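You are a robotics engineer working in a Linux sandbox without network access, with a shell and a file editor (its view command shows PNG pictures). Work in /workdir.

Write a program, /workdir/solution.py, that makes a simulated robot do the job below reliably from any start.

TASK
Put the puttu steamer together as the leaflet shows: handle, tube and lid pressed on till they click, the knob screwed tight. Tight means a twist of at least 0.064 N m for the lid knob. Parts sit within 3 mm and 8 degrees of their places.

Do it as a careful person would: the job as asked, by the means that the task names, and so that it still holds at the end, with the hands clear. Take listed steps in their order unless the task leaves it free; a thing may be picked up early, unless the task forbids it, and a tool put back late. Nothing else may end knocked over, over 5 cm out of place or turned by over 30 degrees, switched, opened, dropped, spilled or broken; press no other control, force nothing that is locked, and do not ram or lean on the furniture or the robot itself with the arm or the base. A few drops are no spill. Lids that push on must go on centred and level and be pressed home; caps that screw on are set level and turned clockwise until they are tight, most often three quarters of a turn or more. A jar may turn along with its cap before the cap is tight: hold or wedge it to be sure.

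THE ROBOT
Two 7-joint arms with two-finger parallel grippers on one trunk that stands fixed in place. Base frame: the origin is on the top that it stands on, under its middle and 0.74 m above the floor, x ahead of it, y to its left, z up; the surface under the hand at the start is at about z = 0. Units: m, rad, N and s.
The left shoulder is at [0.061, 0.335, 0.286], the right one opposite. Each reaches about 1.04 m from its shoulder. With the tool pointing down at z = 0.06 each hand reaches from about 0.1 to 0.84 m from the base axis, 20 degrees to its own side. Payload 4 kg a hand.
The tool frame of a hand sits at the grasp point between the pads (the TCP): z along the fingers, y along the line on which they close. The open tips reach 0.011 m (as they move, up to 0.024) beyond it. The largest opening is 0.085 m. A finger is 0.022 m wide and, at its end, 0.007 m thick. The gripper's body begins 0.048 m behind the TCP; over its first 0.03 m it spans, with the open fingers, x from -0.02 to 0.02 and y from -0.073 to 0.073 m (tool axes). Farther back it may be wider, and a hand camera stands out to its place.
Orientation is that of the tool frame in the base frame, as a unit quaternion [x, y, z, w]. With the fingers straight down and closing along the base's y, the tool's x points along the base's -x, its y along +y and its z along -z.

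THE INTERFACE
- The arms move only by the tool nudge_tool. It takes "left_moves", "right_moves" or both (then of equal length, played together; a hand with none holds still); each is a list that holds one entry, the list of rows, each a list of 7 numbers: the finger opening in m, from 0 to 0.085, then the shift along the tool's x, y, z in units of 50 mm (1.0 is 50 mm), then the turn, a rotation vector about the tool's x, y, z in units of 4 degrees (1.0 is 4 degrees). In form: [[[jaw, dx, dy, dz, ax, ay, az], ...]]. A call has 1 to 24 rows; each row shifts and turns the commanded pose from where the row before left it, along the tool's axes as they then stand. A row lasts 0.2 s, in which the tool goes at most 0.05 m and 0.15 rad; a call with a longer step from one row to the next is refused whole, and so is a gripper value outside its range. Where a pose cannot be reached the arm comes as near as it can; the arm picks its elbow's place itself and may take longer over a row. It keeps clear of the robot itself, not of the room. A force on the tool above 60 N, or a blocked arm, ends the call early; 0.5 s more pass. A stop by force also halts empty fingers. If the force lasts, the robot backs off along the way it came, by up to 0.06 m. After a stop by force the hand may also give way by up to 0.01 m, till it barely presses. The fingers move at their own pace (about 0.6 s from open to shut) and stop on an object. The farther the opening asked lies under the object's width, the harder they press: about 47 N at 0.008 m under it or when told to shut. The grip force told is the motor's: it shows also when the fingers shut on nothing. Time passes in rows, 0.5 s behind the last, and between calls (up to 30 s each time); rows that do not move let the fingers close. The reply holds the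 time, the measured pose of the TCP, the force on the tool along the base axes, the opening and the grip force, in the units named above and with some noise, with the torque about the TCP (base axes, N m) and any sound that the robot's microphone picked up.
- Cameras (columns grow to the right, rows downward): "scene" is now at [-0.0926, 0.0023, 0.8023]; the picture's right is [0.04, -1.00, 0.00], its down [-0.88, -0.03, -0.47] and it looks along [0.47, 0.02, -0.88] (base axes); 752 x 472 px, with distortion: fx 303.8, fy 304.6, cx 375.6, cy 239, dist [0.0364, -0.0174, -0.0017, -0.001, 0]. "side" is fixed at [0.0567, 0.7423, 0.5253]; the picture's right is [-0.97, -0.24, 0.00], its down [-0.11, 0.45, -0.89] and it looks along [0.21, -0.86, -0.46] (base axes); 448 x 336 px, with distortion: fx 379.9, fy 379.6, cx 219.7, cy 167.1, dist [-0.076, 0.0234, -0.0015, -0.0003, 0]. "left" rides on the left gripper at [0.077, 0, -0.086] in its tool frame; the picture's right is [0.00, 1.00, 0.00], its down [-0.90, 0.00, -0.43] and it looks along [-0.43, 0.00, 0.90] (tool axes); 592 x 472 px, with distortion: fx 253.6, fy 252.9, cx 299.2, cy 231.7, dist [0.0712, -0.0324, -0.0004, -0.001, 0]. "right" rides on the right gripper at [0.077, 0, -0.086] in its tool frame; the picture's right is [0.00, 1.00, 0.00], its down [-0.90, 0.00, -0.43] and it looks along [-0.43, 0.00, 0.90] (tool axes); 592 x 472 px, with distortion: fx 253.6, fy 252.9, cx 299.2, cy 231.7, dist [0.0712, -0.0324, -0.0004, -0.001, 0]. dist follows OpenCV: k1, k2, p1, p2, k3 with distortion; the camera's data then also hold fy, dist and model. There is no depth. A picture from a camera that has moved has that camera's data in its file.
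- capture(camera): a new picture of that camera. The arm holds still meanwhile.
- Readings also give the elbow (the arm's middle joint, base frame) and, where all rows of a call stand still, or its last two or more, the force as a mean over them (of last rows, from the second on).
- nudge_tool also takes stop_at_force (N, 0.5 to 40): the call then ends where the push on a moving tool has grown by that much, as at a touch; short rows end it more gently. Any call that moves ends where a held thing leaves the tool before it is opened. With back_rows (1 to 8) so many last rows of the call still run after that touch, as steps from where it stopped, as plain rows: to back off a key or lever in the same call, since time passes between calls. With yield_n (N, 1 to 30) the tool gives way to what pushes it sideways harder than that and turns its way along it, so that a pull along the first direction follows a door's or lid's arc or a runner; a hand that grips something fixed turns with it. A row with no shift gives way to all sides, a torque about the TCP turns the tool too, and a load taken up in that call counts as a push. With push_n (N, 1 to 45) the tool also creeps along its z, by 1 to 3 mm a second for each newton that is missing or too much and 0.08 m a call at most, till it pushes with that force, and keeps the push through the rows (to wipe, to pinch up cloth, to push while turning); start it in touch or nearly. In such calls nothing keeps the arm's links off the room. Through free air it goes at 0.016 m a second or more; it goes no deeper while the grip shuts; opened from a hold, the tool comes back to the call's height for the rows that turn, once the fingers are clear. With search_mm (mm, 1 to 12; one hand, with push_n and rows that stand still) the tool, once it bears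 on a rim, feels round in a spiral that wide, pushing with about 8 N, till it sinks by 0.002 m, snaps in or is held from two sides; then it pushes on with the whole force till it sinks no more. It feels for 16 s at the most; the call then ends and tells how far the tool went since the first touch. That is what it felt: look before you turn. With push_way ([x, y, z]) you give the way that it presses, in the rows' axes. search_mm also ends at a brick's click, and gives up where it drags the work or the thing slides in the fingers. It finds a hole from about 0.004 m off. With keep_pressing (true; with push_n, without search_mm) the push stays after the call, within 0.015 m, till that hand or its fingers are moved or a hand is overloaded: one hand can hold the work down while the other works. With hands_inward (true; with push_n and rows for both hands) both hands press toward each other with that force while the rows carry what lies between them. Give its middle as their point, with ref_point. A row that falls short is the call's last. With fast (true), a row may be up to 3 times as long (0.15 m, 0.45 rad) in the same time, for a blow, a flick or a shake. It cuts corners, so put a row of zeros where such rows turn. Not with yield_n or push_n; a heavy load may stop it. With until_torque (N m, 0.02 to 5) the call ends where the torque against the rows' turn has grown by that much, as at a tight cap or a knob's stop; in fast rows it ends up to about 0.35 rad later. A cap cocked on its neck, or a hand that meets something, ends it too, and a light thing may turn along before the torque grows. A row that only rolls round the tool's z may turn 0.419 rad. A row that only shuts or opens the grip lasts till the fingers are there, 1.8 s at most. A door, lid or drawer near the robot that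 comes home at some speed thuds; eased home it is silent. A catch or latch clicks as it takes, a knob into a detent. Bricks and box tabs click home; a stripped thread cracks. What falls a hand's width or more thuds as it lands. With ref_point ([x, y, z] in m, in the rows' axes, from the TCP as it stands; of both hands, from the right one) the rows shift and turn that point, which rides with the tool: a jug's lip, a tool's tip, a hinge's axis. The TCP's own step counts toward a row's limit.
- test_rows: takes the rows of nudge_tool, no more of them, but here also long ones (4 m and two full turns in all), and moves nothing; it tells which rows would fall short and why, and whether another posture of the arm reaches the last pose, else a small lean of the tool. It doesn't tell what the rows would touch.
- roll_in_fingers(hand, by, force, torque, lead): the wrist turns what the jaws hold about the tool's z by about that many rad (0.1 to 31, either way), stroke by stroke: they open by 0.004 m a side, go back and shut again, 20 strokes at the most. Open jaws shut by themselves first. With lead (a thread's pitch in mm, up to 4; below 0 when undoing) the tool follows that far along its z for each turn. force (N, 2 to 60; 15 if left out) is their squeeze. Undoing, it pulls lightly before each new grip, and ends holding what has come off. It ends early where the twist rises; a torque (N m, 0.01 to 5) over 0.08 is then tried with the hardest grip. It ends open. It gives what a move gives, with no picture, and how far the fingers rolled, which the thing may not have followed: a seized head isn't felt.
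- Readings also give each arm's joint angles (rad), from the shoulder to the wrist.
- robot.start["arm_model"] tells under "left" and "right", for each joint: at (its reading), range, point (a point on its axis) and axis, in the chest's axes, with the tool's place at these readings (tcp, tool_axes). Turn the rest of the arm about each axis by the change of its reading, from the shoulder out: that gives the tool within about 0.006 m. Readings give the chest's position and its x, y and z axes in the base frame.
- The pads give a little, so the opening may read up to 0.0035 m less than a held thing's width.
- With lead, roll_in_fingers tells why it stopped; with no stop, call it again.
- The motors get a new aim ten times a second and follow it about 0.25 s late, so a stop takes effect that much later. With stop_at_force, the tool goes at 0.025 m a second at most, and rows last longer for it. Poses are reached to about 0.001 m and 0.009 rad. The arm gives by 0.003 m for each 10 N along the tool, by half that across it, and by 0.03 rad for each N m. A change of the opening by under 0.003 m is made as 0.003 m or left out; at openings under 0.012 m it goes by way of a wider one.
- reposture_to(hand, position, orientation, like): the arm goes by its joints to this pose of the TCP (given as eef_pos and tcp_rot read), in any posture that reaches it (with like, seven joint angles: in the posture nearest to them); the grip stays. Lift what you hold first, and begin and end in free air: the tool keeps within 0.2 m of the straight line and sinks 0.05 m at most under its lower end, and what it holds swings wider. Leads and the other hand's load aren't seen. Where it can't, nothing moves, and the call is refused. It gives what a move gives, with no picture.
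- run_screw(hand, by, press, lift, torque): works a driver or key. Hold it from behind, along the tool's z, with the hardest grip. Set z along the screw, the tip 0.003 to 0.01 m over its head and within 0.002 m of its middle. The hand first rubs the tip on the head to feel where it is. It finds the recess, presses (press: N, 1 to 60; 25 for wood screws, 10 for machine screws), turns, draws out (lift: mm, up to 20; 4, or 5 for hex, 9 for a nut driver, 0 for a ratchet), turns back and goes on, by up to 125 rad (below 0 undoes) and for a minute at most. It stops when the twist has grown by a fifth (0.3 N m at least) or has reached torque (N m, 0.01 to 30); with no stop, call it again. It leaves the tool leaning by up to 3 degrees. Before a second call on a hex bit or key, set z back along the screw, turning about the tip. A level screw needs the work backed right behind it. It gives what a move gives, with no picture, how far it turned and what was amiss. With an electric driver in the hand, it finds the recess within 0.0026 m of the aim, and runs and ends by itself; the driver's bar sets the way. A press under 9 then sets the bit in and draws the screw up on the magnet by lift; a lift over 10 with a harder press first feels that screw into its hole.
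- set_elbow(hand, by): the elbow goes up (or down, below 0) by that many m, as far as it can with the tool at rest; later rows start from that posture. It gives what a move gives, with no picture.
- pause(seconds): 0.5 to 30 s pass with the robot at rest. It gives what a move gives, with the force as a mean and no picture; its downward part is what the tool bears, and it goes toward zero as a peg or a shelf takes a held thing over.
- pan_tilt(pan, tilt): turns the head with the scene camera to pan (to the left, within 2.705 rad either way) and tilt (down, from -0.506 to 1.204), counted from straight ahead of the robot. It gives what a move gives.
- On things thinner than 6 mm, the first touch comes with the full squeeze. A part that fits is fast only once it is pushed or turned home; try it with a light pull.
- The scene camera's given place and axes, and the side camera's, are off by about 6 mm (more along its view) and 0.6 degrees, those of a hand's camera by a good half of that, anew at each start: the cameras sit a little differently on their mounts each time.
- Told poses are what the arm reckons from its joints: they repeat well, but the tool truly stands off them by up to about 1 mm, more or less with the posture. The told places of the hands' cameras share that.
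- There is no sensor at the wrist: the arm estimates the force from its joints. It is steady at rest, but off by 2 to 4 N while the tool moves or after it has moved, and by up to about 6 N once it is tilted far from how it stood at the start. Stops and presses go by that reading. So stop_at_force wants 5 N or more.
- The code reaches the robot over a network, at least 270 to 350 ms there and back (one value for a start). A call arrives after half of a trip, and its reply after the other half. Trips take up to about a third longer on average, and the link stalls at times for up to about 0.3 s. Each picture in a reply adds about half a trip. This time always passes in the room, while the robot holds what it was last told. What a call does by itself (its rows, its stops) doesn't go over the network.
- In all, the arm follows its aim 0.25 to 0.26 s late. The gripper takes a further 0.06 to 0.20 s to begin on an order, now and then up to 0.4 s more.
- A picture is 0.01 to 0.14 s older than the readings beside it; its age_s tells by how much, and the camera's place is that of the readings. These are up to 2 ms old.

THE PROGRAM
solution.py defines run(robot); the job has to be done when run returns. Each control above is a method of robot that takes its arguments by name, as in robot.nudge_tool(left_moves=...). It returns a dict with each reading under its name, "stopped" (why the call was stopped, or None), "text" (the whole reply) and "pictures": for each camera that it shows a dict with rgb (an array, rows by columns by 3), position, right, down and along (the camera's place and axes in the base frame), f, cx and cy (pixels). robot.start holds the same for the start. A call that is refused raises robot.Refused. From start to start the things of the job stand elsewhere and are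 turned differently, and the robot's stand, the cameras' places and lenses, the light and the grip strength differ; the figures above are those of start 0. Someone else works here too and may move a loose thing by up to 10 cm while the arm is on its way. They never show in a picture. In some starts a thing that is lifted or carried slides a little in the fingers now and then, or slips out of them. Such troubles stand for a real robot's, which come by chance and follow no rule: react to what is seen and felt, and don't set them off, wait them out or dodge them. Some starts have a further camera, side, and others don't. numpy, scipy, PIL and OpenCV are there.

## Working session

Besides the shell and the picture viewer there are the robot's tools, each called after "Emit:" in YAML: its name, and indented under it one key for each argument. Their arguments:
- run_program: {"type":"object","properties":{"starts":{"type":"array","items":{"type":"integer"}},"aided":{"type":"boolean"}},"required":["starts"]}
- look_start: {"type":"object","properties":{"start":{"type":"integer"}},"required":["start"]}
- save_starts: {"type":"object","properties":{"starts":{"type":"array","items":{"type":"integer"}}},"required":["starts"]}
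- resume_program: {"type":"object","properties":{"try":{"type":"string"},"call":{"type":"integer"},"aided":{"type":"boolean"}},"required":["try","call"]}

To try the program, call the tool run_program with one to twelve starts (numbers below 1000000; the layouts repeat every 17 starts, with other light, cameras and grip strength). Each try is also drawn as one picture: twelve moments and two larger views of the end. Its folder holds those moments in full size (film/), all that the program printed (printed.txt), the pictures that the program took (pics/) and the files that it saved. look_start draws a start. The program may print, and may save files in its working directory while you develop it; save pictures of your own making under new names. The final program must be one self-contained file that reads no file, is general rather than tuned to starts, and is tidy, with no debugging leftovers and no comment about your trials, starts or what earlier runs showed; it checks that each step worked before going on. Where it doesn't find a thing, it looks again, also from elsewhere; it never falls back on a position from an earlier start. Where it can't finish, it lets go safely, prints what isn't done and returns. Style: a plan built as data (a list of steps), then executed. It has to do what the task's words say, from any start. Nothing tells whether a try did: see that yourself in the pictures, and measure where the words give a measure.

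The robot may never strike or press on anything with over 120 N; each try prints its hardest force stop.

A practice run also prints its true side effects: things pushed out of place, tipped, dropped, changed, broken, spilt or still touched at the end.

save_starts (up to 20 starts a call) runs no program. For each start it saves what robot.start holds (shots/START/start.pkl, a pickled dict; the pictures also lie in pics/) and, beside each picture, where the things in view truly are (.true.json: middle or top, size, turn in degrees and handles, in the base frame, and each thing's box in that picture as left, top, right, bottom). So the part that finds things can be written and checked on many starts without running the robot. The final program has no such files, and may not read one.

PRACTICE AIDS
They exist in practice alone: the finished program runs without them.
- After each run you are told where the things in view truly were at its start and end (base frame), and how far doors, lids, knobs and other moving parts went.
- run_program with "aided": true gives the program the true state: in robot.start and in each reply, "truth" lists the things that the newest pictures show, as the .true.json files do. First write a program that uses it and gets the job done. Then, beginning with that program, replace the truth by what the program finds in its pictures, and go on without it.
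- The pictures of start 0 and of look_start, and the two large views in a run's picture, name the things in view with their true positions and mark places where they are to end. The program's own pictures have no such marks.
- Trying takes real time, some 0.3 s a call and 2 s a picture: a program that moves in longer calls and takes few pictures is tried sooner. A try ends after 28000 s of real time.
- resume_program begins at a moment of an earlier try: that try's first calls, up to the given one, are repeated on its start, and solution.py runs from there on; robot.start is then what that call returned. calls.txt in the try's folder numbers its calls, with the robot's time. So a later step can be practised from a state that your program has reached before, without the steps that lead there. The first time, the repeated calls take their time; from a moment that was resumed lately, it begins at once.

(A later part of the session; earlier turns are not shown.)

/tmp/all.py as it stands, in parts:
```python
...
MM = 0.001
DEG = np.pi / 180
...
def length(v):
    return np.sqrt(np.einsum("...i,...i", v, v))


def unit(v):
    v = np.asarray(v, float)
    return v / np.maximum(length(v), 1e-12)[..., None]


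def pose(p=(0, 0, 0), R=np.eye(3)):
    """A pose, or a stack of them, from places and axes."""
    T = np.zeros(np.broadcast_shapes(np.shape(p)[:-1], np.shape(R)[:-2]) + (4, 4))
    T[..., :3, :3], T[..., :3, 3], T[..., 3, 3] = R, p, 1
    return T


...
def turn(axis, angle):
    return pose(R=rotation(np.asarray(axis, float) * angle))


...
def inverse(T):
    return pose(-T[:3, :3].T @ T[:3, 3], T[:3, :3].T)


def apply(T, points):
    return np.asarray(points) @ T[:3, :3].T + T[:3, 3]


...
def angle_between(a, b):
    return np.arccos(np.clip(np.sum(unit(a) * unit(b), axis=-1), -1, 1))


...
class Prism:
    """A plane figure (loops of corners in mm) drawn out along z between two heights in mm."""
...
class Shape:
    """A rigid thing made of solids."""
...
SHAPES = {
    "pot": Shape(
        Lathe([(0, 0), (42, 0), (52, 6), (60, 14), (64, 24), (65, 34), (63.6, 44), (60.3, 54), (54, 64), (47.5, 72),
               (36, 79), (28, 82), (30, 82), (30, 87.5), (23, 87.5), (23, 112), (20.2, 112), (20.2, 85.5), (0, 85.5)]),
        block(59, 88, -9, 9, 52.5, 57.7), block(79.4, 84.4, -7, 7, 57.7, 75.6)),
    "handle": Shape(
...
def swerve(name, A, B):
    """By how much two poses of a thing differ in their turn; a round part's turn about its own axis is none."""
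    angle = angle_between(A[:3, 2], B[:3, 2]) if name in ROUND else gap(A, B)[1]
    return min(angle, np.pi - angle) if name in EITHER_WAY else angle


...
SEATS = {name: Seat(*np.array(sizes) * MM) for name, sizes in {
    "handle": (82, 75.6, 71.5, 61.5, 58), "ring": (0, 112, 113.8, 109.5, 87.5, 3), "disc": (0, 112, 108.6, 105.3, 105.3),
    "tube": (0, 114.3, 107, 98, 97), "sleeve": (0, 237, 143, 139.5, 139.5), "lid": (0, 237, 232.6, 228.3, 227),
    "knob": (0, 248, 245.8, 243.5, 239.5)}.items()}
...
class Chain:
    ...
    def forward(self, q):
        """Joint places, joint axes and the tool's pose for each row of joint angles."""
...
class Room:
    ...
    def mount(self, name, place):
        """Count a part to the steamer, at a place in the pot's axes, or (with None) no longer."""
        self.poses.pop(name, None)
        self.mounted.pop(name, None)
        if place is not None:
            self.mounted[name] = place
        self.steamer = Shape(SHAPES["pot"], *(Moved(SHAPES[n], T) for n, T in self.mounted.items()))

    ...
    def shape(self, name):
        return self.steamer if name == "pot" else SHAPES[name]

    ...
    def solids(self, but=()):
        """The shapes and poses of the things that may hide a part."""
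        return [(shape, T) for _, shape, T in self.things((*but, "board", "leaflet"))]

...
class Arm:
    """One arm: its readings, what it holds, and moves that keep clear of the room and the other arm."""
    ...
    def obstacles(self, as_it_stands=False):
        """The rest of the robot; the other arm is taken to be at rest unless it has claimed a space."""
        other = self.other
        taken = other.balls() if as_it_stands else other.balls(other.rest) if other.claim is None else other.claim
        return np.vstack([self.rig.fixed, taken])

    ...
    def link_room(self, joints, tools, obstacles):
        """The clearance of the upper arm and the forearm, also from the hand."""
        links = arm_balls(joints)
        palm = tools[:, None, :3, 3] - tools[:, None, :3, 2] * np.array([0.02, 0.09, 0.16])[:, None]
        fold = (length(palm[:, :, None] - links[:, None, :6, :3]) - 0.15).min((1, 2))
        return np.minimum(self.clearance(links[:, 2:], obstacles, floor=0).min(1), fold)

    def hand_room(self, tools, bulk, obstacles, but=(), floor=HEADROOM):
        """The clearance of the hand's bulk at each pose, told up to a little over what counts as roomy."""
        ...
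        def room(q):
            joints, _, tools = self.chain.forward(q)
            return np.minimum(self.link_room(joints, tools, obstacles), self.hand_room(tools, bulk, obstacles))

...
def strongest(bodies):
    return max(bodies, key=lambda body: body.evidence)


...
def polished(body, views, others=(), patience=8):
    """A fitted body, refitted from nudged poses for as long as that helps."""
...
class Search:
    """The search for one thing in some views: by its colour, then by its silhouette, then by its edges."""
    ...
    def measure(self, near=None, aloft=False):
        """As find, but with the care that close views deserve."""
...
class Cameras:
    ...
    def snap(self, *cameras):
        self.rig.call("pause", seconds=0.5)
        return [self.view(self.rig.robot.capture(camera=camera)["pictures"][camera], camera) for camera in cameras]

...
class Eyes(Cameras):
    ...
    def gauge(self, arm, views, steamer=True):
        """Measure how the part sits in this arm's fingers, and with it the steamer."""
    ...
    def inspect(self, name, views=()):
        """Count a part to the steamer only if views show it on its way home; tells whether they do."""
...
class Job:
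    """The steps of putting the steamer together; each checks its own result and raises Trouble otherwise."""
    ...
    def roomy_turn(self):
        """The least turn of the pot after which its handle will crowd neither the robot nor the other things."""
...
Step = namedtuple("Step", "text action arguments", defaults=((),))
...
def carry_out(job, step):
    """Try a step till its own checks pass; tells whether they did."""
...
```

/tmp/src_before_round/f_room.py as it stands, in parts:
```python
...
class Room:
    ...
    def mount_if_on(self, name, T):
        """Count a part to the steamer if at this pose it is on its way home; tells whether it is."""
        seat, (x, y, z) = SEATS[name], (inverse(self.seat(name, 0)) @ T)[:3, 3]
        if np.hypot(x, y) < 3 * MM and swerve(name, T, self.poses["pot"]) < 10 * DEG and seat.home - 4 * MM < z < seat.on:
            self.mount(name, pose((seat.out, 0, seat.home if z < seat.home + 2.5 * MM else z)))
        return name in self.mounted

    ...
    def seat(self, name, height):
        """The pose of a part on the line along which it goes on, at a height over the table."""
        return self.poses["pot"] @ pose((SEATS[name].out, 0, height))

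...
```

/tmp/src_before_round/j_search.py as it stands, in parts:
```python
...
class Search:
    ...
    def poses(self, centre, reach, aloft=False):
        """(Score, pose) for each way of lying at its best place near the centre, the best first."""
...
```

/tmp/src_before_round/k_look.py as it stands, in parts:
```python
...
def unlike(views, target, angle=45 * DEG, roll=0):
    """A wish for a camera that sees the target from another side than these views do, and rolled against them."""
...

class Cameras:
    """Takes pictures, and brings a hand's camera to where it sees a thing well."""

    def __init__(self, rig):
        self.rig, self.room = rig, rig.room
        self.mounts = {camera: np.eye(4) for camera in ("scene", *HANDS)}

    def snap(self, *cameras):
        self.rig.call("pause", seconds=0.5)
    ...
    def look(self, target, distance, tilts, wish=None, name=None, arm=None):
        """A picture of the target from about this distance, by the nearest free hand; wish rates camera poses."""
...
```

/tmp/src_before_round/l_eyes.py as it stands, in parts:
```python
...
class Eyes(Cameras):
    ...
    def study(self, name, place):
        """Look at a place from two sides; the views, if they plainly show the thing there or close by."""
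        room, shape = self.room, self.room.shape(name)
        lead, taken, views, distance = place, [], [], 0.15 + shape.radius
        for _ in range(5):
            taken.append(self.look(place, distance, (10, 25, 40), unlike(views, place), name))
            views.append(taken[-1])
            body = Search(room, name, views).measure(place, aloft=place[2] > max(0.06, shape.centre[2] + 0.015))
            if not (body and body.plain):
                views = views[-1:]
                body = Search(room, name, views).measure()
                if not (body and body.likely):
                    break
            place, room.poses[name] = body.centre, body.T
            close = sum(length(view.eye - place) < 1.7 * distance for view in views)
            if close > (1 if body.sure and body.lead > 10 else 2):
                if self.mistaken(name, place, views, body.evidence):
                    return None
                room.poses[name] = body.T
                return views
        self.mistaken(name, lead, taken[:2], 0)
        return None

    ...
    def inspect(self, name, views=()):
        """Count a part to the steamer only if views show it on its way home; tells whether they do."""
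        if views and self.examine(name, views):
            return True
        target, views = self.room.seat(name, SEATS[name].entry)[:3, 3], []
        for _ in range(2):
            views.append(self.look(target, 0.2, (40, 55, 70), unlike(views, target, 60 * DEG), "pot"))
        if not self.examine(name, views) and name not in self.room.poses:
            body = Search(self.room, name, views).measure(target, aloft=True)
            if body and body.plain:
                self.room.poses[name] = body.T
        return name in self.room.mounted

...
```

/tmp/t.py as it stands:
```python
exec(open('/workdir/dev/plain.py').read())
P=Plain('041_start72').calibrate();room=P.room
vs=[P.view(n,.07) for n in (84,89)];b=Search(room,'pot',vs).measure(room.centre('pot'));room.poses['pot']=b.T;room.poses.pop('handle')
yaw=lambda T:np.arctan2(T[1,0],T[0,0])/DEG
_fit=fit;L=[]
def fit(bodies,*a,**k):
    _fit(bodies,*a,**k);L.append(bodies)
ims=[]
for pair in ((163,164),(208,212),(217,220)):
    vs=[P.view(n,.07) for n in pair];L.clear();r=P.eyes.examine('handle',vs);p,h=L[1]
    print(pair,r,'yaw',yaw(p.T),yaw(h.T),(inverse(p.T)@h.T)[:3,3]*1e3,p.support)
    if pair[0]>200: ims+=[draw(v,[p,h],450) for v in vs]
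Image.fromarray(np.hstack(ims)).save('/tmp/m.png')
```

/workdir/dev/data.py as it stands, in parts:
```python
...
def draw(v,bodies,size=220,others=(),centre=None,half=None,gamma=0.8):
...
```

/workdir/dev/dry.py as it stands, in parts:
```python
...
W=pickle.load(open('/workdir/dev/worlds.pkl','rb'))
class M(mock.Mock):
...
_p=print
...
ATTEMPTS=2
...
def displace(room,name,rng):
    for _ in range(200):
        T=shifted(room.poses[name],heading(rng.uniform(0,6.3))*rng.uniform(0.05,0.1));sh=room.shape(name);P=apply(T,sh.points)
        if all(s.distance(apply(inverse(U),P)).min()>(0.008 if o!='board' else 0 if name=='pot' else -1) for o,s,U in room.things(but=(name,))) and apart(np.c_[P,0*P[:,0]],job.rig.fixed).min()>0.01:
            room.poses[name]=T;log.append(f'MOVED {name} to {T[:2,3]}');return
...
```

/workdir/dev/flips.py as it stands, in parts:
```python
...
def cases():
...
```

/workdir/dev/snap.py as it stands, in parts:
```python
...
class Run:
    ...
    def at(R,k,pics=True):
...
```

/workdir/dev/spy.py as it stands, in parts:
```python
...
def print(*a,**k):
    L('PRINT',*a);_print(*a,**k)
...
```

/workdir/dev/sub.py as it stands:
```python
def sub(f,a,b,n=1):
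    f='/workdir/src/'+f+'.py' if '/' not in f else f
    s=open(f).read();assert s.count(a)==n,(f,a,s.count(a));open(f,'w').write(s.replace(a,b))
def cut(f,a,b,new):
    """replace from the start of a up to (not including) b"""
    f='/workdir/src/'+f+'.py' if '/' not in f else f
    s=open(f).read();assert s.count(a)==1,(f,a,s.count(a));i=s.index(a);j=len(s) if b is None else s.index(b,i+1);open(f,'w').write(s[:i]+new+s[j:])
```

View /tmp/m.png

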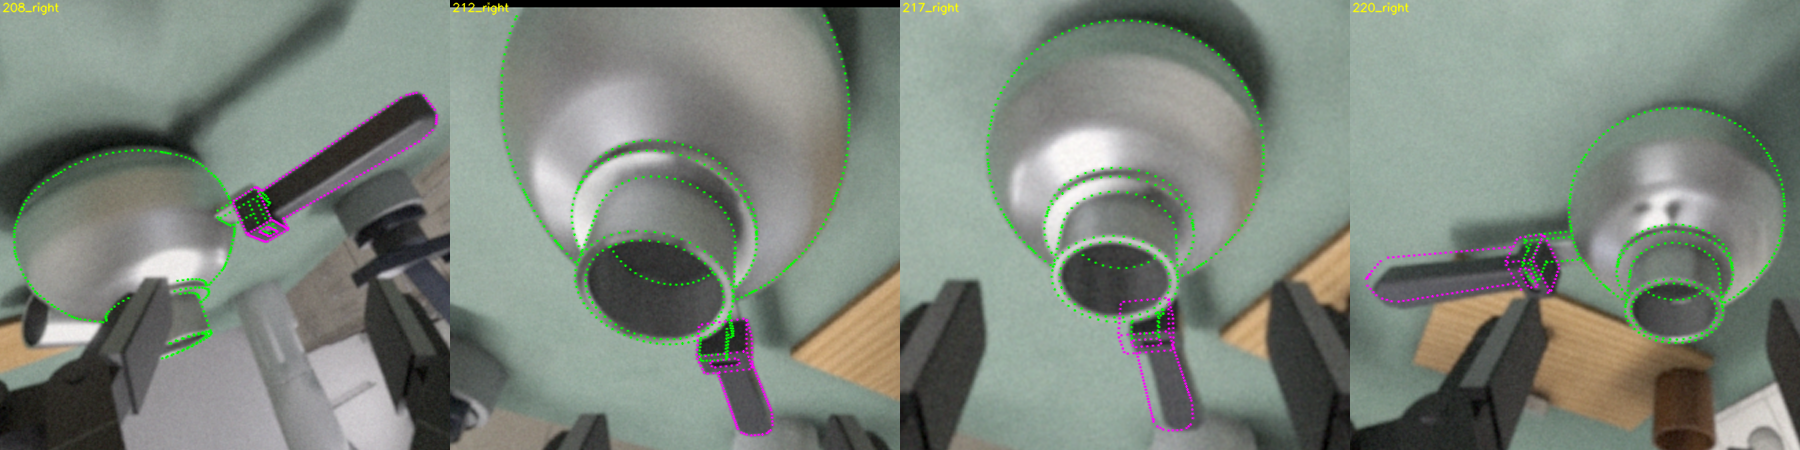

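```bash
cd /workdir; export OMP_NUM_THREADS=1 OPENBLAS_NUM_THREADS=1; PYTHONPATH=dev python - <<'E'
from sub import *
sub('src/f_room.py','''        seat, (x, y, z) = SEATS[name], (inverse(self.seat(name, 0)) @ T)[:3, 3]
        if np.hypot(x, y) < 3 * MM and swerve(name, T, self.poses["pot"]) < 10 * DEG and seat.home - 4 * MM < z < seat.on:
''','''        seat, pot = SEATS[name], self.poses["pot"]
        if name == "handle":  # it hides the tab, and so has to tell how the pot is turned
            x, y, _ = apply(inverse(pot), T[:3, 3])
            pot = pot @ turn(Z, np.clip(np.arctan2(y, x), -10 * DEG, 10 * DEG))
        x, y, z = apply(inverse(pot), T[:3, 3])
        if np.hypot(x - seat.out, y) < 3 * MM and swerve(name, T, pot) < 10 * DEG and seat.home - 4 * MM < z < seat.on:
            self.poses["pot"] = pot
''')
sub('src/k_look.py','''class Cameras:''','''def broadside(name, T, otherwise):
    """Another wish and, for the handle at this pose, one to see it from its side, which shows which way up it is."""
    if name != "handle" or T is None:
        return otherwise
    return lambda cameras: otherwise(cameras) + 10 * (1 - abs(unit(apply(inverse(T), cameras[:, :3, 3]))[:, 1]))


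class Cameras:''')
sub('src/l_eyes.py','''            taken.append(self.look(place, distance, (10, 25, 40), unlike(views, place), name))
''','''            wish = broadside(name, room.poses.get(name), unlike(views, place))
            taken.append(self.look(place, distance, (10, 25, 40), wish, name))
''')
sub('src/l_eyes.py','''body.sure and body.lead > 10 else''','''body.sure and body.lead > 10 + 0.1 * body.evidence else''')
sub('src/l_eyes.py','''        target, views = self.room.seat(name, SEATS[name].entry)[:3, 3], []
        for _ in range(2):
            views.append(self.look(target, 0.2, (40, 55, 70), unlike(views, target, 60 * DEG), "pot"))
''','''        mouth = self.room.seat(name, SEATS[name].entry)
        target, views = mouth[:3, 3], []
        for _ in range(2):
            views.append(self.look(target, 0.2, (40, 55, 70), broadside(name, mouth, unlike(views, target, 60 * DEG)), "pot"))
''')
E
python /tmp/t.py; sed -n '/def refined/,/return best/p' src/j_search.py
```

```text
(163, 164) True yaw -135.4866044000188 -135.74206172931218 [82.64 -1.03 58.7 ] 0.3368490340250261
(208, 212) True yaw -138.17014577611116 -133.83133695904746 [82.72  6.05 57.52] 0.2822568879056155
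(217, 220) True yaw -133.75971482264043 -133.84369337507738 [82.29 -0.01 57.63] 0.40967900401614726
    def refined(self, bodies):
        """The best of these bodies and of its turned-over twins after polishing, with its lead over unlike ones."""
        bodies = sorted(bodies, key=lambda body: -body.evidence)[:3]
        bodies = [polished(body, self.views, self.others, 3) for body in bodies]
        best, middle = strongest(bodies), pose(self.shape.points.mean(0))
        for roll in (90, 180, 270) if self.name == "handle" else () if self.name in ("pot", *EITHER_WAY) else (180,):
            twin = self.fitted(best.T @ middle @ turn(X, roll * DEG) @ inverse(middle), best.likeness)
            bodies.append(polished(twin, self.views, self.others, 3))
        best = polished(strongest(bodies), self.views, self.others)
        best.lead = min((best.evidence - body.evidence for body in bodies
                         if swerve(self.name, body.T, best.T) > 25 * DEG), default=np.inf)
        return best
```

```bash
cd /workdir; export OMP_NUM_THREADS=1 OPENBLAS_NUM_THREADS=1; python dev/flips.py all > /tmp/f_a.txt 2>&1 & sleep 4; PYTHONPATH=dev python - <<'E'
from sub import *
sub('src/j_search.py','''        best, middle = strongest(bodies), pose(self.shape.points.mean(0))
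''','''        best, middle = polished(strongest(bodies), self.views, self.others), pose(self.shape.points.mean(0))
''')
sub('src/j_search.py','''            bodies.append(polished(twin, self.views, self.others, 3))
        best = polished(strongest(bodies), self.views, self.others)
''','''            bodies.append(polished(twin, self.views, self.others))
        best = strongest([best, *bodies])
''')
E
python dev/flips.py all > /tmp/f_b.txt 2>&1; wait;  paste <(cut -c1-100 /tmp/f_a.txt | sed 's/  */ /g;s/ tilts.*//' | awk '{printf "%-100s\n",$0}') <(cut -c18-100 /tmp/f_b.txt| sed 's/  */ /g;s/ tilts.*//')
```

```text
041_69 t 0 | OK s0.71 ev 234 lead 109 dt 0.1 e1.3 | OK s0.70 ev 446 lead 203 dt 0.2 e1.0            	 | OK s0.71 ev 234 lead 109 dt 0.1 e1.3 | OK s0.70 ev 446 lead 203 dt 0.2 e1.0 
041_70 t 0 | OK s0.71 ev 230 lead 58 dt 0.6 e0.8 | OK s0.67 ev 422 lead 153 dt 0.1 e1.0             	 | OK s0.71 ev 230 lead 58 dt 0.6 e0.8 | OK s0.67 ev 422 lead 152 dt 0.1 e1.0 
041_71 t 0 | OK s0.67 ev 199 lead 75 dt 0.8 e0.9 | OK s0.64 ev 366 lead 146 dt 0.7 e0.8             	 | OK s0.67 ev 199 lead 74 dt 0.8 e0.9 | OK s0.64 ev 366 lead 145 dt 0.7 e0.8 
041_72 t 10 | OK s0.52 ev 125 lead 39 dt 0.8 e0.9 | OK s0.53 ev 232 lead 108 dt 0.4 e0.8            	 | OK s0.52 ev 125 lead 39 dt 0.8 e0.9 | OK s0.53 ev 229 lead 105 dt 0.4 e0.8 
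041_73 t 0 | OK s0.68 ev 221 lead 35 dt 1.8 e1.8 | OK s0.60 ev 348 lead 76 dt 0.6 e0.4              	 | OK s0.68 ev 221 lead 34 dt 1.8 e1.8 | OK s0.60 ev 348 lead 76 dt 0.6 e0.4 
041_74 t 0 | OK s0.67 ev 202 lead 1 dt 0.5 e1.2 | OK s0.72 ev 452 lead 91 dt 0.9 e1.0               	 | BAD s0.69 ev 203 lead 1 dt178.4 e2.6 | OK s0.72 ev 452 lead 91 dt 0.9 e1.0 
041_75 t 11 | OK s0.70 ev 239 lead 90 dt 0.8 e1.3 | OK s0.68 ev 446 lead 116 dt 0.5 e1.0            	 | OK s0.70 ev 239 lead 90 dt 0.8 e1.3 | OK s0.68 ev 446 lead 116 dt 0.5 e1.0 
041_77 t 0 | OK s0.68 ev 224 lead 52 dt 0.6 e0.8 | OK s0.68 ev 426 lead 177 dt 0.3 e0.5             	 | OK s0.68 ev 224 lead 52 dt 0.6 e0.8 | OK s0.68 ev 426 lead 177 dt 0.3 e0.5 
041_78 t 0 | OK s0.69 ev 223 lead 23 dt 2.3 e3.2 | OK s0.71 ev 402 lead 114 dt 1.4 e1.6             	 | OK s0.69 ev 223 lead 23 dt 2.3 e3.2 | OK s0.71 ev 402 lead 114 dt 1.4 e1.6 
041_79 t 0 | OK s0.63 ev 187 lead 91 dt 0.2 e0.5 | OK s0.62 ev 367 lead 164 dt 0.3 e0.8             	 | OK s0.63 ev 187 lead 91 dt 0.2 e0.5 | OK s0.62 ev 367 lead 164 dt 0.3 e0.8 
041_80 t 0 | OK s0.64 ev 196 lead 3 dt 4.3 e0.5 | OK s0.67 ev 387 lead 120 dt 3.4 e0.4              	 | OK s0.64 ev 196 lead 2 dt 4.3 e0.5 | OK s0.67 ev 387 lead 119 dt 3.4 e0.4 
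037_start54 t 0 | OK s0.66 ev 204 lead 59 dt 0.3 e0.8 | OK s0.69 ev 421 lead 153 dt 0.5 e0.7        	 | OK s0.66 ev 204 lead 59 dt 0.3 e0.8 | OK s0.69 ev 421 lead 153 dt 0.5 e0.7 
037_start55 t 10 | OK s0.68 ev 212 lead 82 dt 0.4 e1.2 | OK s0.63 ev 368 lead 135 dt 0.4 e0.5       	 | OK s0.68 ev 212 lead 82 dt 0.4 e1.2 | OK s0.63 ev 368 lead 135 dt 0.4 e0.5 
037_start57 t 0 | OK s0.68 ev 211 lead 1 dt 0.9 e1.5 | OK s0.71 ev 454 lead 92 dt 1.0 e0.5          	 | BAD s0.69 ev 211 lead 0 dt178.3 e2.6 | OK s0.71 ev 454 lead 92 dt 1.0 e0.5 
037_start58 t 11 | OK s0.65 ev 197 lead 79 dt 0.5 e1.1 | OK s0.53 ev 243 lead 25 dt 0.0 e5.1        	 | OK s0.65 ev 197 lead 79 dt 0.5 e1.1 | OK s0.53 ev 243 lead 25 dt 0.0 e5.1 
037_start61 t 0 | OK s0.71 ev 229 lead 83 dt 0.7 e0.8 | OK s0.70 ev 405 lead 122 dt 0.8 e0.5        	 | OK s0.71 ev 229 lead 83 dt 0.7 e0.8 | OK s0.70 ev 405 lead 122 dt 0.8 e0.5 
037_start63 t 0 | OK s0.64 ev 200 lead 11 dt 4.1 e0.8 | OK s0.67 ev 389 lead 112 dt 3.4 e0.6        	 | OK s0.64 ev 200 lead 11 dt 4.1 e0.8 | OK s0.67 ev 389 lead 112 dt 3.4 e0.6 
037_start64 t 0 | BAD s0.74 ev 225 lead 22 dt179.7 e1.8 | OK s0.74 ev 455 lead 153 dt 0.3 e1.2      	 | BAD s0.74 ev 225 lead 22 dt179.7 e1.8 | OK s0.74 ev 455 lead 153 dt 0.3 e1.2 
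037_start68 t 0 | OK s0.76 ev 253 lead 68 dt 0.2 e1.4 | OK s0.72 ev 409 lead 158 dt 0.1 e0.8        	 | OK s0.76 ev 253 lead 67 dt 0.2 e1.4 | OK s0.72 ev 409 lead 158 dt 0.1 e0.8 
039_start51 t 0 | OK s0.67 ev 150 lead 70 dt 0.2 e3.3 | OK s0.61 ev 255 lead 115 dt 0.3 e2.3        	 | OK s0.67 ev 150 lead 68 dt 0.2 e3.3 | OK s0.61 ev 255 lead 115 dt 0.3 e2.3 
039_start68 t 0 | OK s0.59 ev 96 lead 12 dt 0.7 e1.4 | OK s0.66 ev 276 lead 86 dt 0.7 e1.6          	 | OK s0.59 ev 96 lead 12 dt 0.7 e1.4 | OK s0.66 ev 276 lead 85 dt 0.7 e1.6 
040_start36 t 0 | BAD s0.48 ev 86 lead 20 dt177.7 e3.9 | OK s0.60 ev 267 lead 116 dt 0.2 e2.0       	 | OK s0.54 ev 105 lead 19 dt 0.8 e2.7 | OK s0.60 ev 267 lead 116 dt 0.2 e2.0 
040_start39 t 0 | OK s0.74 ev 208 lead 71 dt 0.4 e0.9 | OK s0.68 ev 341 lead 136 dt 0.1 e1.0        	 | OK s0.74 ev 208 lead 67 dt 0.4 e0.9 | OK s0.68 ev 341 lead 134 dt 0.1 e1.0 
040_start55 t 10 | OK s0.53 ev 98 lead 46 dt 1.0 e1.2 | OK s0.46 ev 137 lead 82 dt 1.2 e1.3         	 | OK s0.54 ev 98 lead 39 dt 1.0 e1.2 | OK s0.46 ev 137 lead 83 dt 1.2 e1.3 
Traceback (most recent call last):                                                                  	ecent call last):
 File "/workdir/dev/flips.py", line 28, in <module>                                                 	dev/flips.py", line 28, in <module>
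 got=angle_between(b.T[:3,2],Z)/DEG                                                                 	ween(b.T[:3,2],Z)/DEG
AttributeError: 'NoneType' object has no attribute 'T'                                              	NoneType' object has no attribute 'T'
```

```bash
cd /workdir; export OMP_NUM_THREADS=1 OPENBLAS_NUM_THREADS=1; cat > /tmp/t.py <<'E'
s=open('/workdir/dev/flips.py').read();exec(s[:s.index('part=[')]);ims=[]
for name,room,vs,c,tilt in cases():
    if name in('037_start58','041_80','041_73'):
        room.poses.pop('handle',None);S=Search(room,'handle',vs[:2]);b=S.measure(c);print(name,b.evidence,(b.centre-c)*1e3,b.T[:3,2])
        ims.append(np.vstack([draw(v,[b],450,gamma=.6) for v in vs[:2]]))
        b2=polished(b,vs[:2],S.others,40);print(b2.evidence,(b2.centre-c)*1e3,b2.T[:3,2])
    if name=='037_start58': break
Image.fromarray(np.hstack(ims)).save('/tmp/m.png')
E
python /tmp/t.py
```

```text
041_73 347.92492382807615 [-0.22  0.16  0.22] [0.01 0.   1.  ]
349.54974302705887 [-0.21  0.15  0.21] [0.01 0.   1.  ]
041_80 386.74637865464763 [-0.08 -0.22  0.29] [0.06 0.02 1.  ]
386.8950295865927 [-0.08 -0.22  0.29] [0.06 0.02 1.  ]
037_start58 242.9422437809089 [ 0.78 -4.22 -2.75] [0.03 0.19 0.98]
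398.3627638015802 [ 0.54 -0.19  0.45] [0.04 0.2  0.98]
```

View /tmp/m.png

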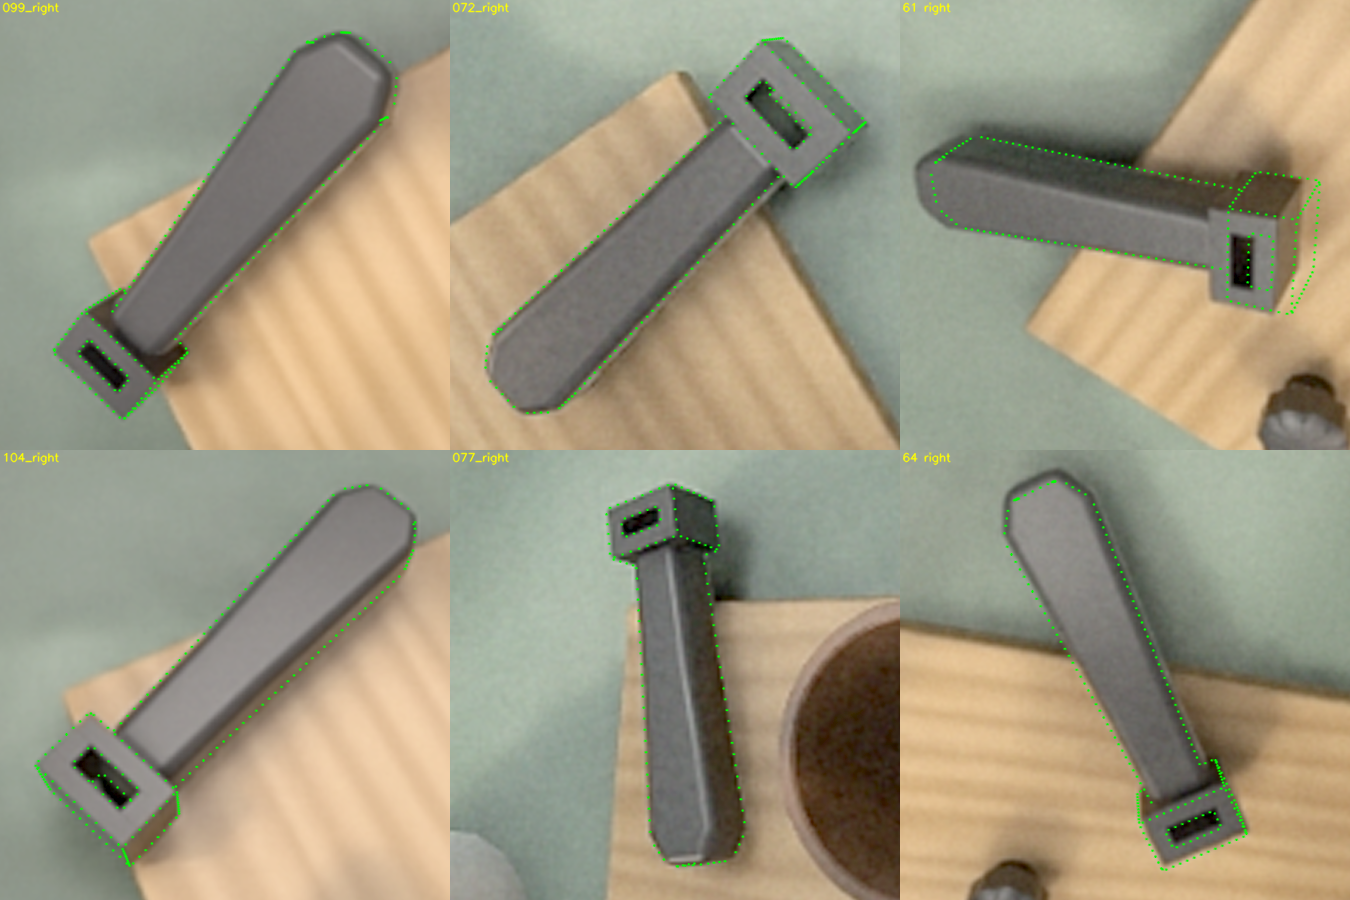

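```bash
cd /workdir; export OMP_NUM_THREADS=1 OPENBLAS_NUM_THREADS=1; PYTHONPATH=dev python - <<'E'
from sub import *
sub('src/j_search.py','''polished(strongest(bodies), self.views, self.others), pose(''','''polished(strongest(bodies), self.views, self.others, 24), pose(''')
E
cat > /tmp/t.py <<'E'
exec(open('/workdir/dev/snap.py').read())
new=SHAPES['handle'];old=Shape(new.solids[0],Prism([[(8, -7.2), (92.4, -11.5), (101.4, -7), (101.4, 7), (92.4, 11.5), (8, 7.2)]], 0.6, 16.6))
_fit=fit;L=[]
def fit(bodies,*a,**k):
    _fit(bodies,*a,**k);L[:]=bodies
rows=[]
for f in sorted(glob.glob('/workdir/runs/0*/spy.pkl')):
    f=f.split('/')[-2]
    if f<'037' or f=='042_start76': continue
    R=Run(f)
    for k,s in enumerate(R.snaps):
        if s['what']!='gauge' or not any(l and l[0]=='handle' for l in s['loads']): continue
        line=f'{f} #{k:3d}';row=[];Ts=[]
        for shape in (old,new):
            SHAPES['handle']=shape
            try: j,s,a=R.at(k)
            except IndexError: break
            try: j.eyes.gauge(*a,**s['kw']);ok='ok '
            except Trouble: ok='BAD'
            b=L[0];t=s['truth']['handle'];e=(apply(b.T,new.centre)-t['centre'])*1e3;dt=angle_between(b.T[:3,2],Z)/DEG-t['tilt'];Ts.append(b.T)
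            line+=f" | {ok} s{b.support:.2f} w{b.weakest:.2f} e{e} dt{dt:+.1f}";row+=[b.support,b.weakest,*abs(e),abs(dt)]
        else:
            d=(inverse(Ts[0])@Ts[1])[:3,3]*1e3;rows.append(row+list(d))
            if 'BAD' in line or length(d)>0.7 or row[7]<0.3: print(line,d)
rows=np.array(rows);print(len(rows));print(rows.mean(0));print(rows.min(0));print(rows.max(0))
E
python /tmp/t.py
```

```text
037_start55 # 29 | ok  s0.30 w0.22 e[1.03 0.43 0.54] dt-0.3 | ok  s0.38 w0.25 e[0.83 0.14 0.2 ] dt-0.5 [ 0.28 -0.01 -0.26]
037_start55 # 30 | ok  s0.30 w0.23 e[1.15 0.59 0.44] dt-0.4 | ok  s0.37 w0.25 e[0.96 0.24 0.22] dt-0.4 [ 0.36  0.03 -0.29]
037_start63 # 40 | ok  s0.54 w0.41 e[-0.27 -0.43 -0.71] dt-0.9 | ok  s0.67 w0.61 e[-0.01  0.12  0.18] dt-0.3 [0.64 0.14 0.35]
037_start64 # 27 | ok  s0.43 w0.24 e[-0.41 -2.33  2.83] dt+1.3 | ok  s0.52 w0.49 e[-0.35 -0.6   0.24] dt-0.8 [-2.24  0.02 -0.57]
037_start64 # 28 | ok  s0.42 w0.37 e[ 0.29 -1.94  1.8 ] dt-1.8 | ok  s0.55 w0.54 e[ 0.31 -0.28  0.35] dt-0.8 [-1.81 -0.02 -0.65]
037_start64 # 29 | ok  s0.42 w0.30 e[ 0.08 -1.98  2.28] dt-1.5 | ok  s0.54 w0.54 e[ 0.1  -0.5   0.47] dt-0.8 [-1.77 -0.03 -0.51]
037_start64 # 30 | ok  s0.43 w0.39 e[-0.29 -2.45  1.35] dt-1.4 | ok  s0.55 w0.55 e[-0.32 -1.18  0.22] dt-0.7 [-1.39  0.06 -0.55]
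037_start64 # 31 | ok  s0.45 w0.32 e[ 0.18 -2.47  2.24] dt+0.1 | ok  s0.55 w0.55 e[ 0.2  -1.01  0.62] dt-0.3 [-1.81  0.01 -0.11]
50
[ 0.45  0.39  0.45  0.69  0.86  0.68  0.56  0.51  0.41  0.49  0.63  0.67 -0.13  0.06 -0.12]
[ 0.3   0.22  0.02  0.02  0.03  0.02  0.37  0.25  0.01  0.    0.11  0.06 -2.24 -0.34 -0.65]
[0.55 0.5  1.56 2.47 2.83 1.89 0.7  0.64 1.64 1.37 1.41 1.99 0.64 0.37 0.35]
```

```bash
cd /workdir; cat dev/dry.py; cat dev/crowd.py | head -40; sed -n 375,470p runs/041_start73/calls.txt | awk '{printf "%s:%s:%s ", $1,$2,substr($4,1,3)}'
```

```text
"""Offline run of the whole plan with perfect eyes and a kinematic robot."""
exec(open('/workdir/dev/data.py').read())
import mock
W=pickle.load(open('/workdir/dev/worlds.pkl','rb'))
class M(mock.Mock):
    want=0
    def pause(m,seconds): m.r['time_s']+=seconds;return dict(m.r)
    def capture(m,camera): m.pics+=1;return {'pictures':{camera:m.start['pictures'][camera]}}
    def nudge_tool(m,**k):
        if 'until_torque' in k:
            m.strokes=getattr(m,'strokes',0)+1
            if m.strokes>2: return dict(m.r,stopped='the torque grew')
        try: r=super().nudge_tool(**k)
        except AssertionError: return dict(m.r,**{'out of reach':1})
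        for h in HANDS:
            if h+'_moves' in k and k[h+'_moves'][0][-1][0]==0: r[h+'_gripper_width']=m.r[h+'_gripper_width']=m.want.get(h,0)
            elif h+'_moves' in k and m.shut.get(h): m.want[h]=0
            if h+'_moves' in k: m.shut[h]=k[h+'_moves'][0][-1][0]==0
            if m.C[h].slack(np.array(m.r[h+'_joint angles']))<0: print('   LIMIT',h,np.array(m.r[h+'_joint angles']))
        r['heard']='snap' if 'push_n' in k else None
        return r
    def roll_in_fingers(m,**k): return dict(m.r,**{'fingers rolled':3})
def fakeview(self,picture,camera):
    T=self.rig.arms[HANDS.index(camera)].tool@LENS if camera in HANDS else np.eye(4)
    return types.SimpleNamespace(pose=T,eye=T[:3,3])
Cameras.view=fakeview
def measure_table(room,view): room.back,room.right,room.left=world['table']
def update(self,views,names=(),near=None):
    if near is None: self.room.poses.update({k:world['poses'][k] for k in names if k not in self.room.mounted and k not in self.room.poses})
Eyes.update=update
def find_boards(self,views): self.room.boards=world['boards']
Eyes.find_boards=find_boards
def calibrate(self):
    for arm in self.rig.arms:
        own,target=[],self.room.poses['pot'][:3,3]+0.08*Z
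        for _ in range(4): own.append(self.look(target,0.2,(15,35,50),unlike(own,target,roll=1.2),'pot',arm))
    return self.glance()
Eyes.calibrate=calibrate
def study(self,name,place):
    views=[]
    for _ in range(2): views.append(self.look(place,0.15+self.room.shape(name).radius,(10,25,40),unlike(views,place),name))
    return views
Eyes.study=study;Eyes.stirs=lambda s,k,v:n==6;Eyes.spot=lambda *a,**k:None;Eyes.confirm=lambda *a:None;Eyes.gauge=lambda *a,**k:None
def examine(self,name,views):
    s=SEATS[name];self.room.mount(name,pose((s.out,0,s.home if name in seen else s.loose)));seen.add(name);return True
Eyes.examine=examine
_c=Hands.close_on
def close_on(self,arm,grasp,T):
    self.rig.robot.want[arm.hand]=grasp.width;tool=T@grasp.tool
    log.append(f'{arm.hand[0]}:w{grasp.width*1e3:.0f} lean{angle_between(grasp.tool[:3,2],-Z)/DEG:.0f} tilt{angle_between(tool[:3,2],-Z)/DEG:.0f}');_c(self,arm,grasp,T);self.rig.robot.want[arm.hand]=grasp.width
Hands.close_on=close_on
_p=print
def print(*a,**k):
    if not (a and isinstance(a[0],dict)): _p(*a,**k)
ATTEMPTS=2
_r=Job.roomy_turn
def roomy(s):
    a=_r(s);log.append(f'turn{a/DEG:.0f}');return a
Job.roomy_turn=roomy
def displace(room,name,rng):
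    for _ in range(200):
        T=shifted(room.poses[name],heading(rng.uniform(0,6.3))*rng.uniform(0.05,0.1));sh=room.shape(name);P=apply(T,sh.points)
        if all(s.distance(apply(inverse(U),P)).min()>(0.008 if o!='board' else 0 if name=='pot' else -1) for o,s,U in room.things(but=(name,))) and apart(np.c_[P,0*P[:,0]],job.rig.fixed).min()>0.01:
            room.poses[name]=T;log.append(f'MOVED {name} to {T[:2,3]}');return
_w=Eyes.watch_seat
def watch(self,arm):
    if seed and not moved:
        moved.append(1);displace(self.room,'pot',np.random.default_rng(seed));raise Trouble('pot moved')
    _w(self,arm)
Eyes.watch_seat=watch
for n in map(int,sys.argv[1:]):
    seed,n=n//100*n,n%100;moved=[];ATTEMPTS=4 if seed else 2
    world=W[n];seen=set();m=M(types.SimpleNamespace(**globals()),n);m.want={};m.shut={};m.pics=0;job=Job(m);log=[];t00=time.process_time()
    for step in PLAN:
        t0=time.process_time();ok=carry_out(job,step)
        if step.arguments: log.append(f'[{step.arguments[0]} {time.process_time()-t0:.0f}s]')
        if not ok: log.append('FAILED');break
    print(n,' '.join(log),f"| calls {m.calls} pics {m.pics} sim {m.r['time_s']:.0f} cpu {time.process_time()-t00:.0f}",flush=True)
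exec(open('/workdir/dev/data.py').read())
import mock
W=pickle.load(open('/workdir/dev/worlds.pkl','rb'))
ORDER=['handle','ring','disc','tube','sleeve','lid','knob']
LAYS={'handle':[(0,0),(90,0),(180,0),(270,0)],'ring':[(0,0)],'disc':[(0,0),(136,0)],'tube':[(91,0)],'sleeve':[(0,0),(90,0)],'lid':[(0,0),(162,0)],'knob':[(0,0),(66,0),(180,0)]}
mode,seed,count=sys.argv[1],int(sys.argv[2]),int(sys.argv[3]);rng=np.random.default_rng(seed);stat={}
for it in range(count):
    n=rng.integers(17);w=W[n];name=sys.argv[4] if len(sys.argv)>4 else ORDER[it%7]
    job=Job.__new__(Job);job.room=room=Room();job.rig=Rig(types.SimpleNamespace(start=pickle.load(open(f'/workdir/shots/{n}/start.pkl','rb'))),room);job.eyes=Eyes(job.rig);job.hands=Hands(job.rig,job.eyes)
    room.back,room.right,room.left=w['table'];room.boards=w['boards'];room.poses=dict(w['poses'])
    room.poses['pot']=room.poses['pot']@turn(Z,job.roomy_turn())
    for k in ORDER[:ORDER.index(name)]: room.mount(k,pose((SEATS[k].out,0,SEATS[k].home)))
    sh=SHAPES[name];c0=room.centre(name)
    for _ in range(300):
        if mode=='move': R=room.poses[name][:3,:3] if name=='tube' else rotation(Z*rng.uniform(0,6.3));c=c0+heading(rng.uniform(0,6.3))*rng.uniform(0.04,0.1);lay=0
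        else:
            lay=LAYS[name][rng.integers(len(LAYS[name]))][0];R=rotation(Z*rng.uniform(0,6.3))@rotation(X*lay*DEG);u=rng.random() if len(sys.argv)<6 else 1;c=u*c0+(1-u)*room.centre('pot')+rng.normal(0,0.05,3)
        z=-(sh.points@R[2]).min();T=pose(np.r_[(c-R@sh.centre)[:2],z],R)
        if any(SHAPES['board'].distance(apply(inverse(B),apply(T,sh.points))).min()<0 for B in room.boards): T=shifted(T,0.01*Z)
        P=apply(T,sh.points)
        if all(s.distance(apply(inverse(U),P)).min()>(0.005 if mode=='move' else 0) for o,s,U in room.things(but=(name,'board'))) and apart(np.c_[P,0*P[:,0]],job.rig.fixed).min()>0: break
    room.poses[name]=T;seat=SEATS[name]
    target=Target(room.seat(name,seat.loose+3*MM)@spins(name),seat.entry-seat.loose+0.04)
    t0=time.time()
    try: take=job.hands.choose(name,target);r='direct' if job.hands.leaves(take.arm,take.grasp,target) else 'pass' if any(job.hands.partners(take.arm.other,name,take.grasp,target)) else 'aside'
    except Trouble:
        r='NONE';near=sorted([(round(s.distance(apply(inverse(U),P)).min()*1e3),o) for o,s,U in room.things(but=(name,'board'))]+[(round(apart(np.c_[P,0*P[:,0]],job.rig.fixed).min()*1e3),'robot')])[:2]
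        did=[]
        def mv(hold,onward):
            o=job.hold_on(hold,job.rig.arms,onward)
            if o: room.poses['pot']=onward@room.poses['pot'];did.append(f'pot{onward[:2,3]}')
            return bool(o)
        def fetch(o,tg,v): job.hands.choose(o,tg);room.poses[o]=tg.poses[0];did.append(o)
        job.move_steamer=mv;job.eyes.locate=lambda o:[];job.hands.fetch=fetch;job.hands.put_aside=lambda a:None
        for _ in range(3):
            job.clear_around(name);target=Target(room.seat(name,seat.loose+3*MM)@spins(name),seat.entry-seat.loose+0.04)
            try: take=job.hands.choose(name,target);r='cleared';break
            except Trouble: pass
        print(n,name,lay,apply(T,sh.centre),near,did,r,f'{time.time()-t0:.0f}s',flush=True)
    stat.setdefault(name,[]).append(r)
375:746.0:nud 376:749.3:rep 377:751.9:rep 378:754.0:rep 379:756.6:rep 380:759.2:rep 381:760.6:pau 382:760.9:cap 383:764.8:rep 384:767.0:rep 385:768.4:pau 386:768.7:cap 387:774.0:nud 388:777.0:rep 389:779.4:rep 390:782.3:rep 391:784.8:rep 392:787.2:rep 393:789.4:rep 394:790.4:nud 395:791.8:pau 396:792.1:cap 397:793.7:nud 398:795.8:nud 399:797.5:nud 400:799.1:nud 401:800.7:nud 402:803.8:rep 403:806.6:rep 404:809.6:rep 405:810.6:nud 406:811.9:pau 407:812.2:cap 408:814.3:nud 409:818.2:nud 410:819.8:nud 411:821.4:nud 412:823.0:nud 413:824.7:nud 414:825.7:nud 415:827.8:nud 416:829.2:nud 417:830.2:nud 418:832.1:nud 419:833.5:nud 420:835.0:nud 421:837.4:rep 422:839.6:rep 423:842.1:rep 424:845.3:rep 425:848.5:rep 426:851.7:rep 427:854.1:rep 428:856.5:rep 429:859.3:rep 430:860.6:pau 431:860.9:cap 432:864.2:rep 433:865.5:pau 434:865.9:cap 435:869.3:rep 436:870.6:pau 437:871.0:cap 438:874.2:rep 439:876.7:rep 440:878.3:rep 441:879.6:pau 442:880.0:cap 443:883.8:nud 444:886.4:rep 445:888.9:rep 446:891.0:rep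 447:893.2:rep 448:895.7:rep 449:897.0:nud 450:898.3:pau 451:898.6:cap 452:900.3:nud 453:902.3:nud 454:903.7:nud 455:905.5:nud 456:907.0:nud 457:909.0:rep 458:910.4:pau 459:910.7:cap 460:916.0:rep 461:918.2:rep 462:920.3:rep 463:922.5:rep 464:923.8:pau 465:924.1:cap 466:926.0:nud 467:927.3:pau 468:927.7:cap 469:928.1:cap 470:929.5:nud 
```

```bash
cd /workdir; export OMP_NUM_THREADS=1 OPENBLAS_NUM_THREADS=1; cat > dev/noway.py <<'E'
"""How often the two-handed steps find no way, with the steamer moved at random:  noway.py seed count"""
s=open('/workdir/dev/dry.py').read();exec(s[:s.index('for n in map(int')])
ORDER=['handle','ring','disc','tube','sleeve','lid','knob'];seed=0;moved=[];ATTEMPTS=6
rng=np.random.default_rng(int(sys.argv[1]));stat=[]
for it in range(int(sys.argv[2])):
    n=int(rng.integers(17));world=W[n];seen=set(ORDER);m=M(types.SimpleNamespace(**globals()),n);m.want={};m.shut={};m.pics=0;job=Job(m);log=[];room=job.room;job.calibrated=True
    room.back,room.right,room.left=world['table'];room.boards=world['boards'];room.poses=dict(world['poses'])
    displace(room,'pot',rng);room.poses['pot']=room.poses['pot']@turn(Z,job.roomy_turn());name=('handle','knob')[it%2]
    if len(sys.argv)>3 and int(sys.argv[3])!=it: continue
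    for k in ORDER[:ORDER.index(name)+1]: room.mount(k,pose((SEATS[k].out,0,SEATS[k].home)))
    job.sounds={'lid':['snap']};job.rig.sounds=job.sounds['handle']=[];out=[];print=lambda *a,**k:out.append(str(a[0]).split(': ')[-1]);t0=time.process_time()
    job.eyes.inspect(name)
    ok=carry_out(job,Step('x',Job.press_on_top if name=='handle' else Job.screw_tight,(name,)))
    stat.append(len(out) if ok else 9)
    if out: _p(it,n,name,room.poses['pot'][:2,3],round(np.arctan2(room.poses['pot'][1,0],room.poses['pot'][0,0])/DEG),ok,out,f'{time.process_time()-t0:.0f}s',flush=True)
_p(np.bincount(stat))
E
python dev/noway.py 1 60 > /tmp/n1.txt 2>&1 & python dev/noway.py 2 60 > /tmp/n2.txt 2>&1; wait; cat /tmp/n1.txt /tmp/n2.txt | cut -c1-220
```

```text
16 5 handle [0.12 0.11] 35 True ['an arm finds no way', 'an arm finds no way', 'an arm finds no way'] 6s
22 5 handle [0.18 0.16] 55 False ['the hands cannot get at the steamer', 'the hands cannot get at the steamer', 'the hands cannot get at the steamer', 'the hands cannot get at the steamer', 'the hands cannot get at the s
[58  0  0  1  0  0  0  0  0  1]
18 5 handle [0.12 0.18] 35 False ['an arm finds no way', 'an arm finds no way', 'an arm finds no way', 'an arm finds no way', 'an arm finds no way', 'an arm finds no way'] 10s
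[59  0  0  0  0  0  0  0  0  1]
```

```bash
cd /workdir; export OMP_NUM_THREADS=1 OPENBLAS_NUM_THREADS=1; cat > /tmp/t.py <<'E'
s=open('/workdir/dev/noway.py').read();a,b=s.split("rng=np.random.default_rng(int");exec(a)
_route=Arm.route
def route(self,goal):
    r=_route(self,goal)
    if r is None:
        bulk,ob=self.bulk(),self.obstacles(True);ends=np.array([self.q,goal]);j,_,t=self.chain.forward(ends)
        _p(' NO',self.hand,'q',self.q,'goal',goal,'link',self.link_room(j,t,ob)*1e3,'hand',self.hand_room(t,bulk,ob)*1e3,t[1,:3,3],'other',self.other.q,self.other.claim is not None)
    return r
Arm.route=route
_h=Job.hold_on
def hold_on(self,hold,arms,*a):
    r=_h(self,hold,arms,*a);_p('  hold',[x.hand for x in arms],r and round(r.cost,1));return r
Job.hold_on=hold_on
_o=Arm.options
def options(self,grasp,*a,**k):
    r=_o(self,grasp,*a,**k)
    if grasp.opening==0:_p(' work',self.hand,len(r),[round(x.cost,1) for x in r[:12]])
    return r
Arm.options=options
exec("rng=np.random.default_rng(int"+b.replace('ok=carry','ATTEMPTS=1;ok=carry'))
E
python /tmp/t.py 1 17 16 | cut -c1-330; python /tmp/t.py 2 19 18 | cut -c1-330;  python /tmp/t.py 1 23 22 | cut -c1-330
```

```text
 work left 0 []
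 work right 24 [np.float64(4.9), np.float64(4.9), np.float64(4.9), np.float64(4.9), np.float64(4.9), np.float64(4.9), np.float64(4.9), np.float64(4.9), np.float64(5.0), np.float64(5.0), np.float64(5.0), np.float64(5.0)]
  hold ['left'] 10.4
  hold ['left'] 10.4
  hold ['left'] 10.4
  hold ['left'] 10.4
 NO left q [-0.46  0.8   0.    2.29 -0.59  1.14 -2.04] goal [2.54 0.5  0.   2.32 0.67 1.2  0.24] link [50. 50.] hand [26.8  14.74] [0.06 0.12 0.18] other [-0.41 -0.51  0.01  1.88 -0.41  0.93  0.51] False
16 5 handle [0.12 0.11] 35 False ['an arm finds no way'] 2s
[0 0 0 0 0 0 0 0 0 1]
 work left 0 []
 work right 22 [np.float64(5.0), np.float64(5.0), np.float64(5.0), np.float64(5.0), np.float64(5.0), np.float64(5.1), np.float64(5.1), np.float64(5.1), np.float64(5.1), np.float64(5.1), np.float64(5.1), np.float64(5.1)]
  hold ['left'] 7.4
  hold ['left'] 7.4
  hold ['left'] 7.4
  hold ['left'] 7.4
 NO left q [-0.31  0.86  0.47  2.18 -0.56  1.4  -1.77] goal [2.69 0.71 0.55 2.21 0.22 1.11 0.5 ] link [50. 50.] hand [26.8  26.88] [0.07 0.16 0.14] other [-0.41 -0.51  0.01  1.88 -0.41  0.93  0.51] False
18 5 handle [0.12 0.18] 35 False ['an arm finds no way'] 2s
[0 0 0 0 0 0 0 0 0 1]
 work left 0 []
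 work right 24 [np.float64(4.5), np.float64(4.5), np.float64(4.6), np.float64(4.6), np.float64(4.6), np.float64(4.6), np.float64(4.6), np.float64(4.6), np.float64(4.6), np.float64(4.7), np.float64(4.7), np.float64(4.7)]
  hold ['left'] None
  hold ['left'] None
  hold ['left'] None
  hold ['left'] None
22 5 handle [0.18 0.16] 55 False ['the hands cannot get at the steamer'] 1s
[0 0 0 0 0 0 0 0 0 1]
```

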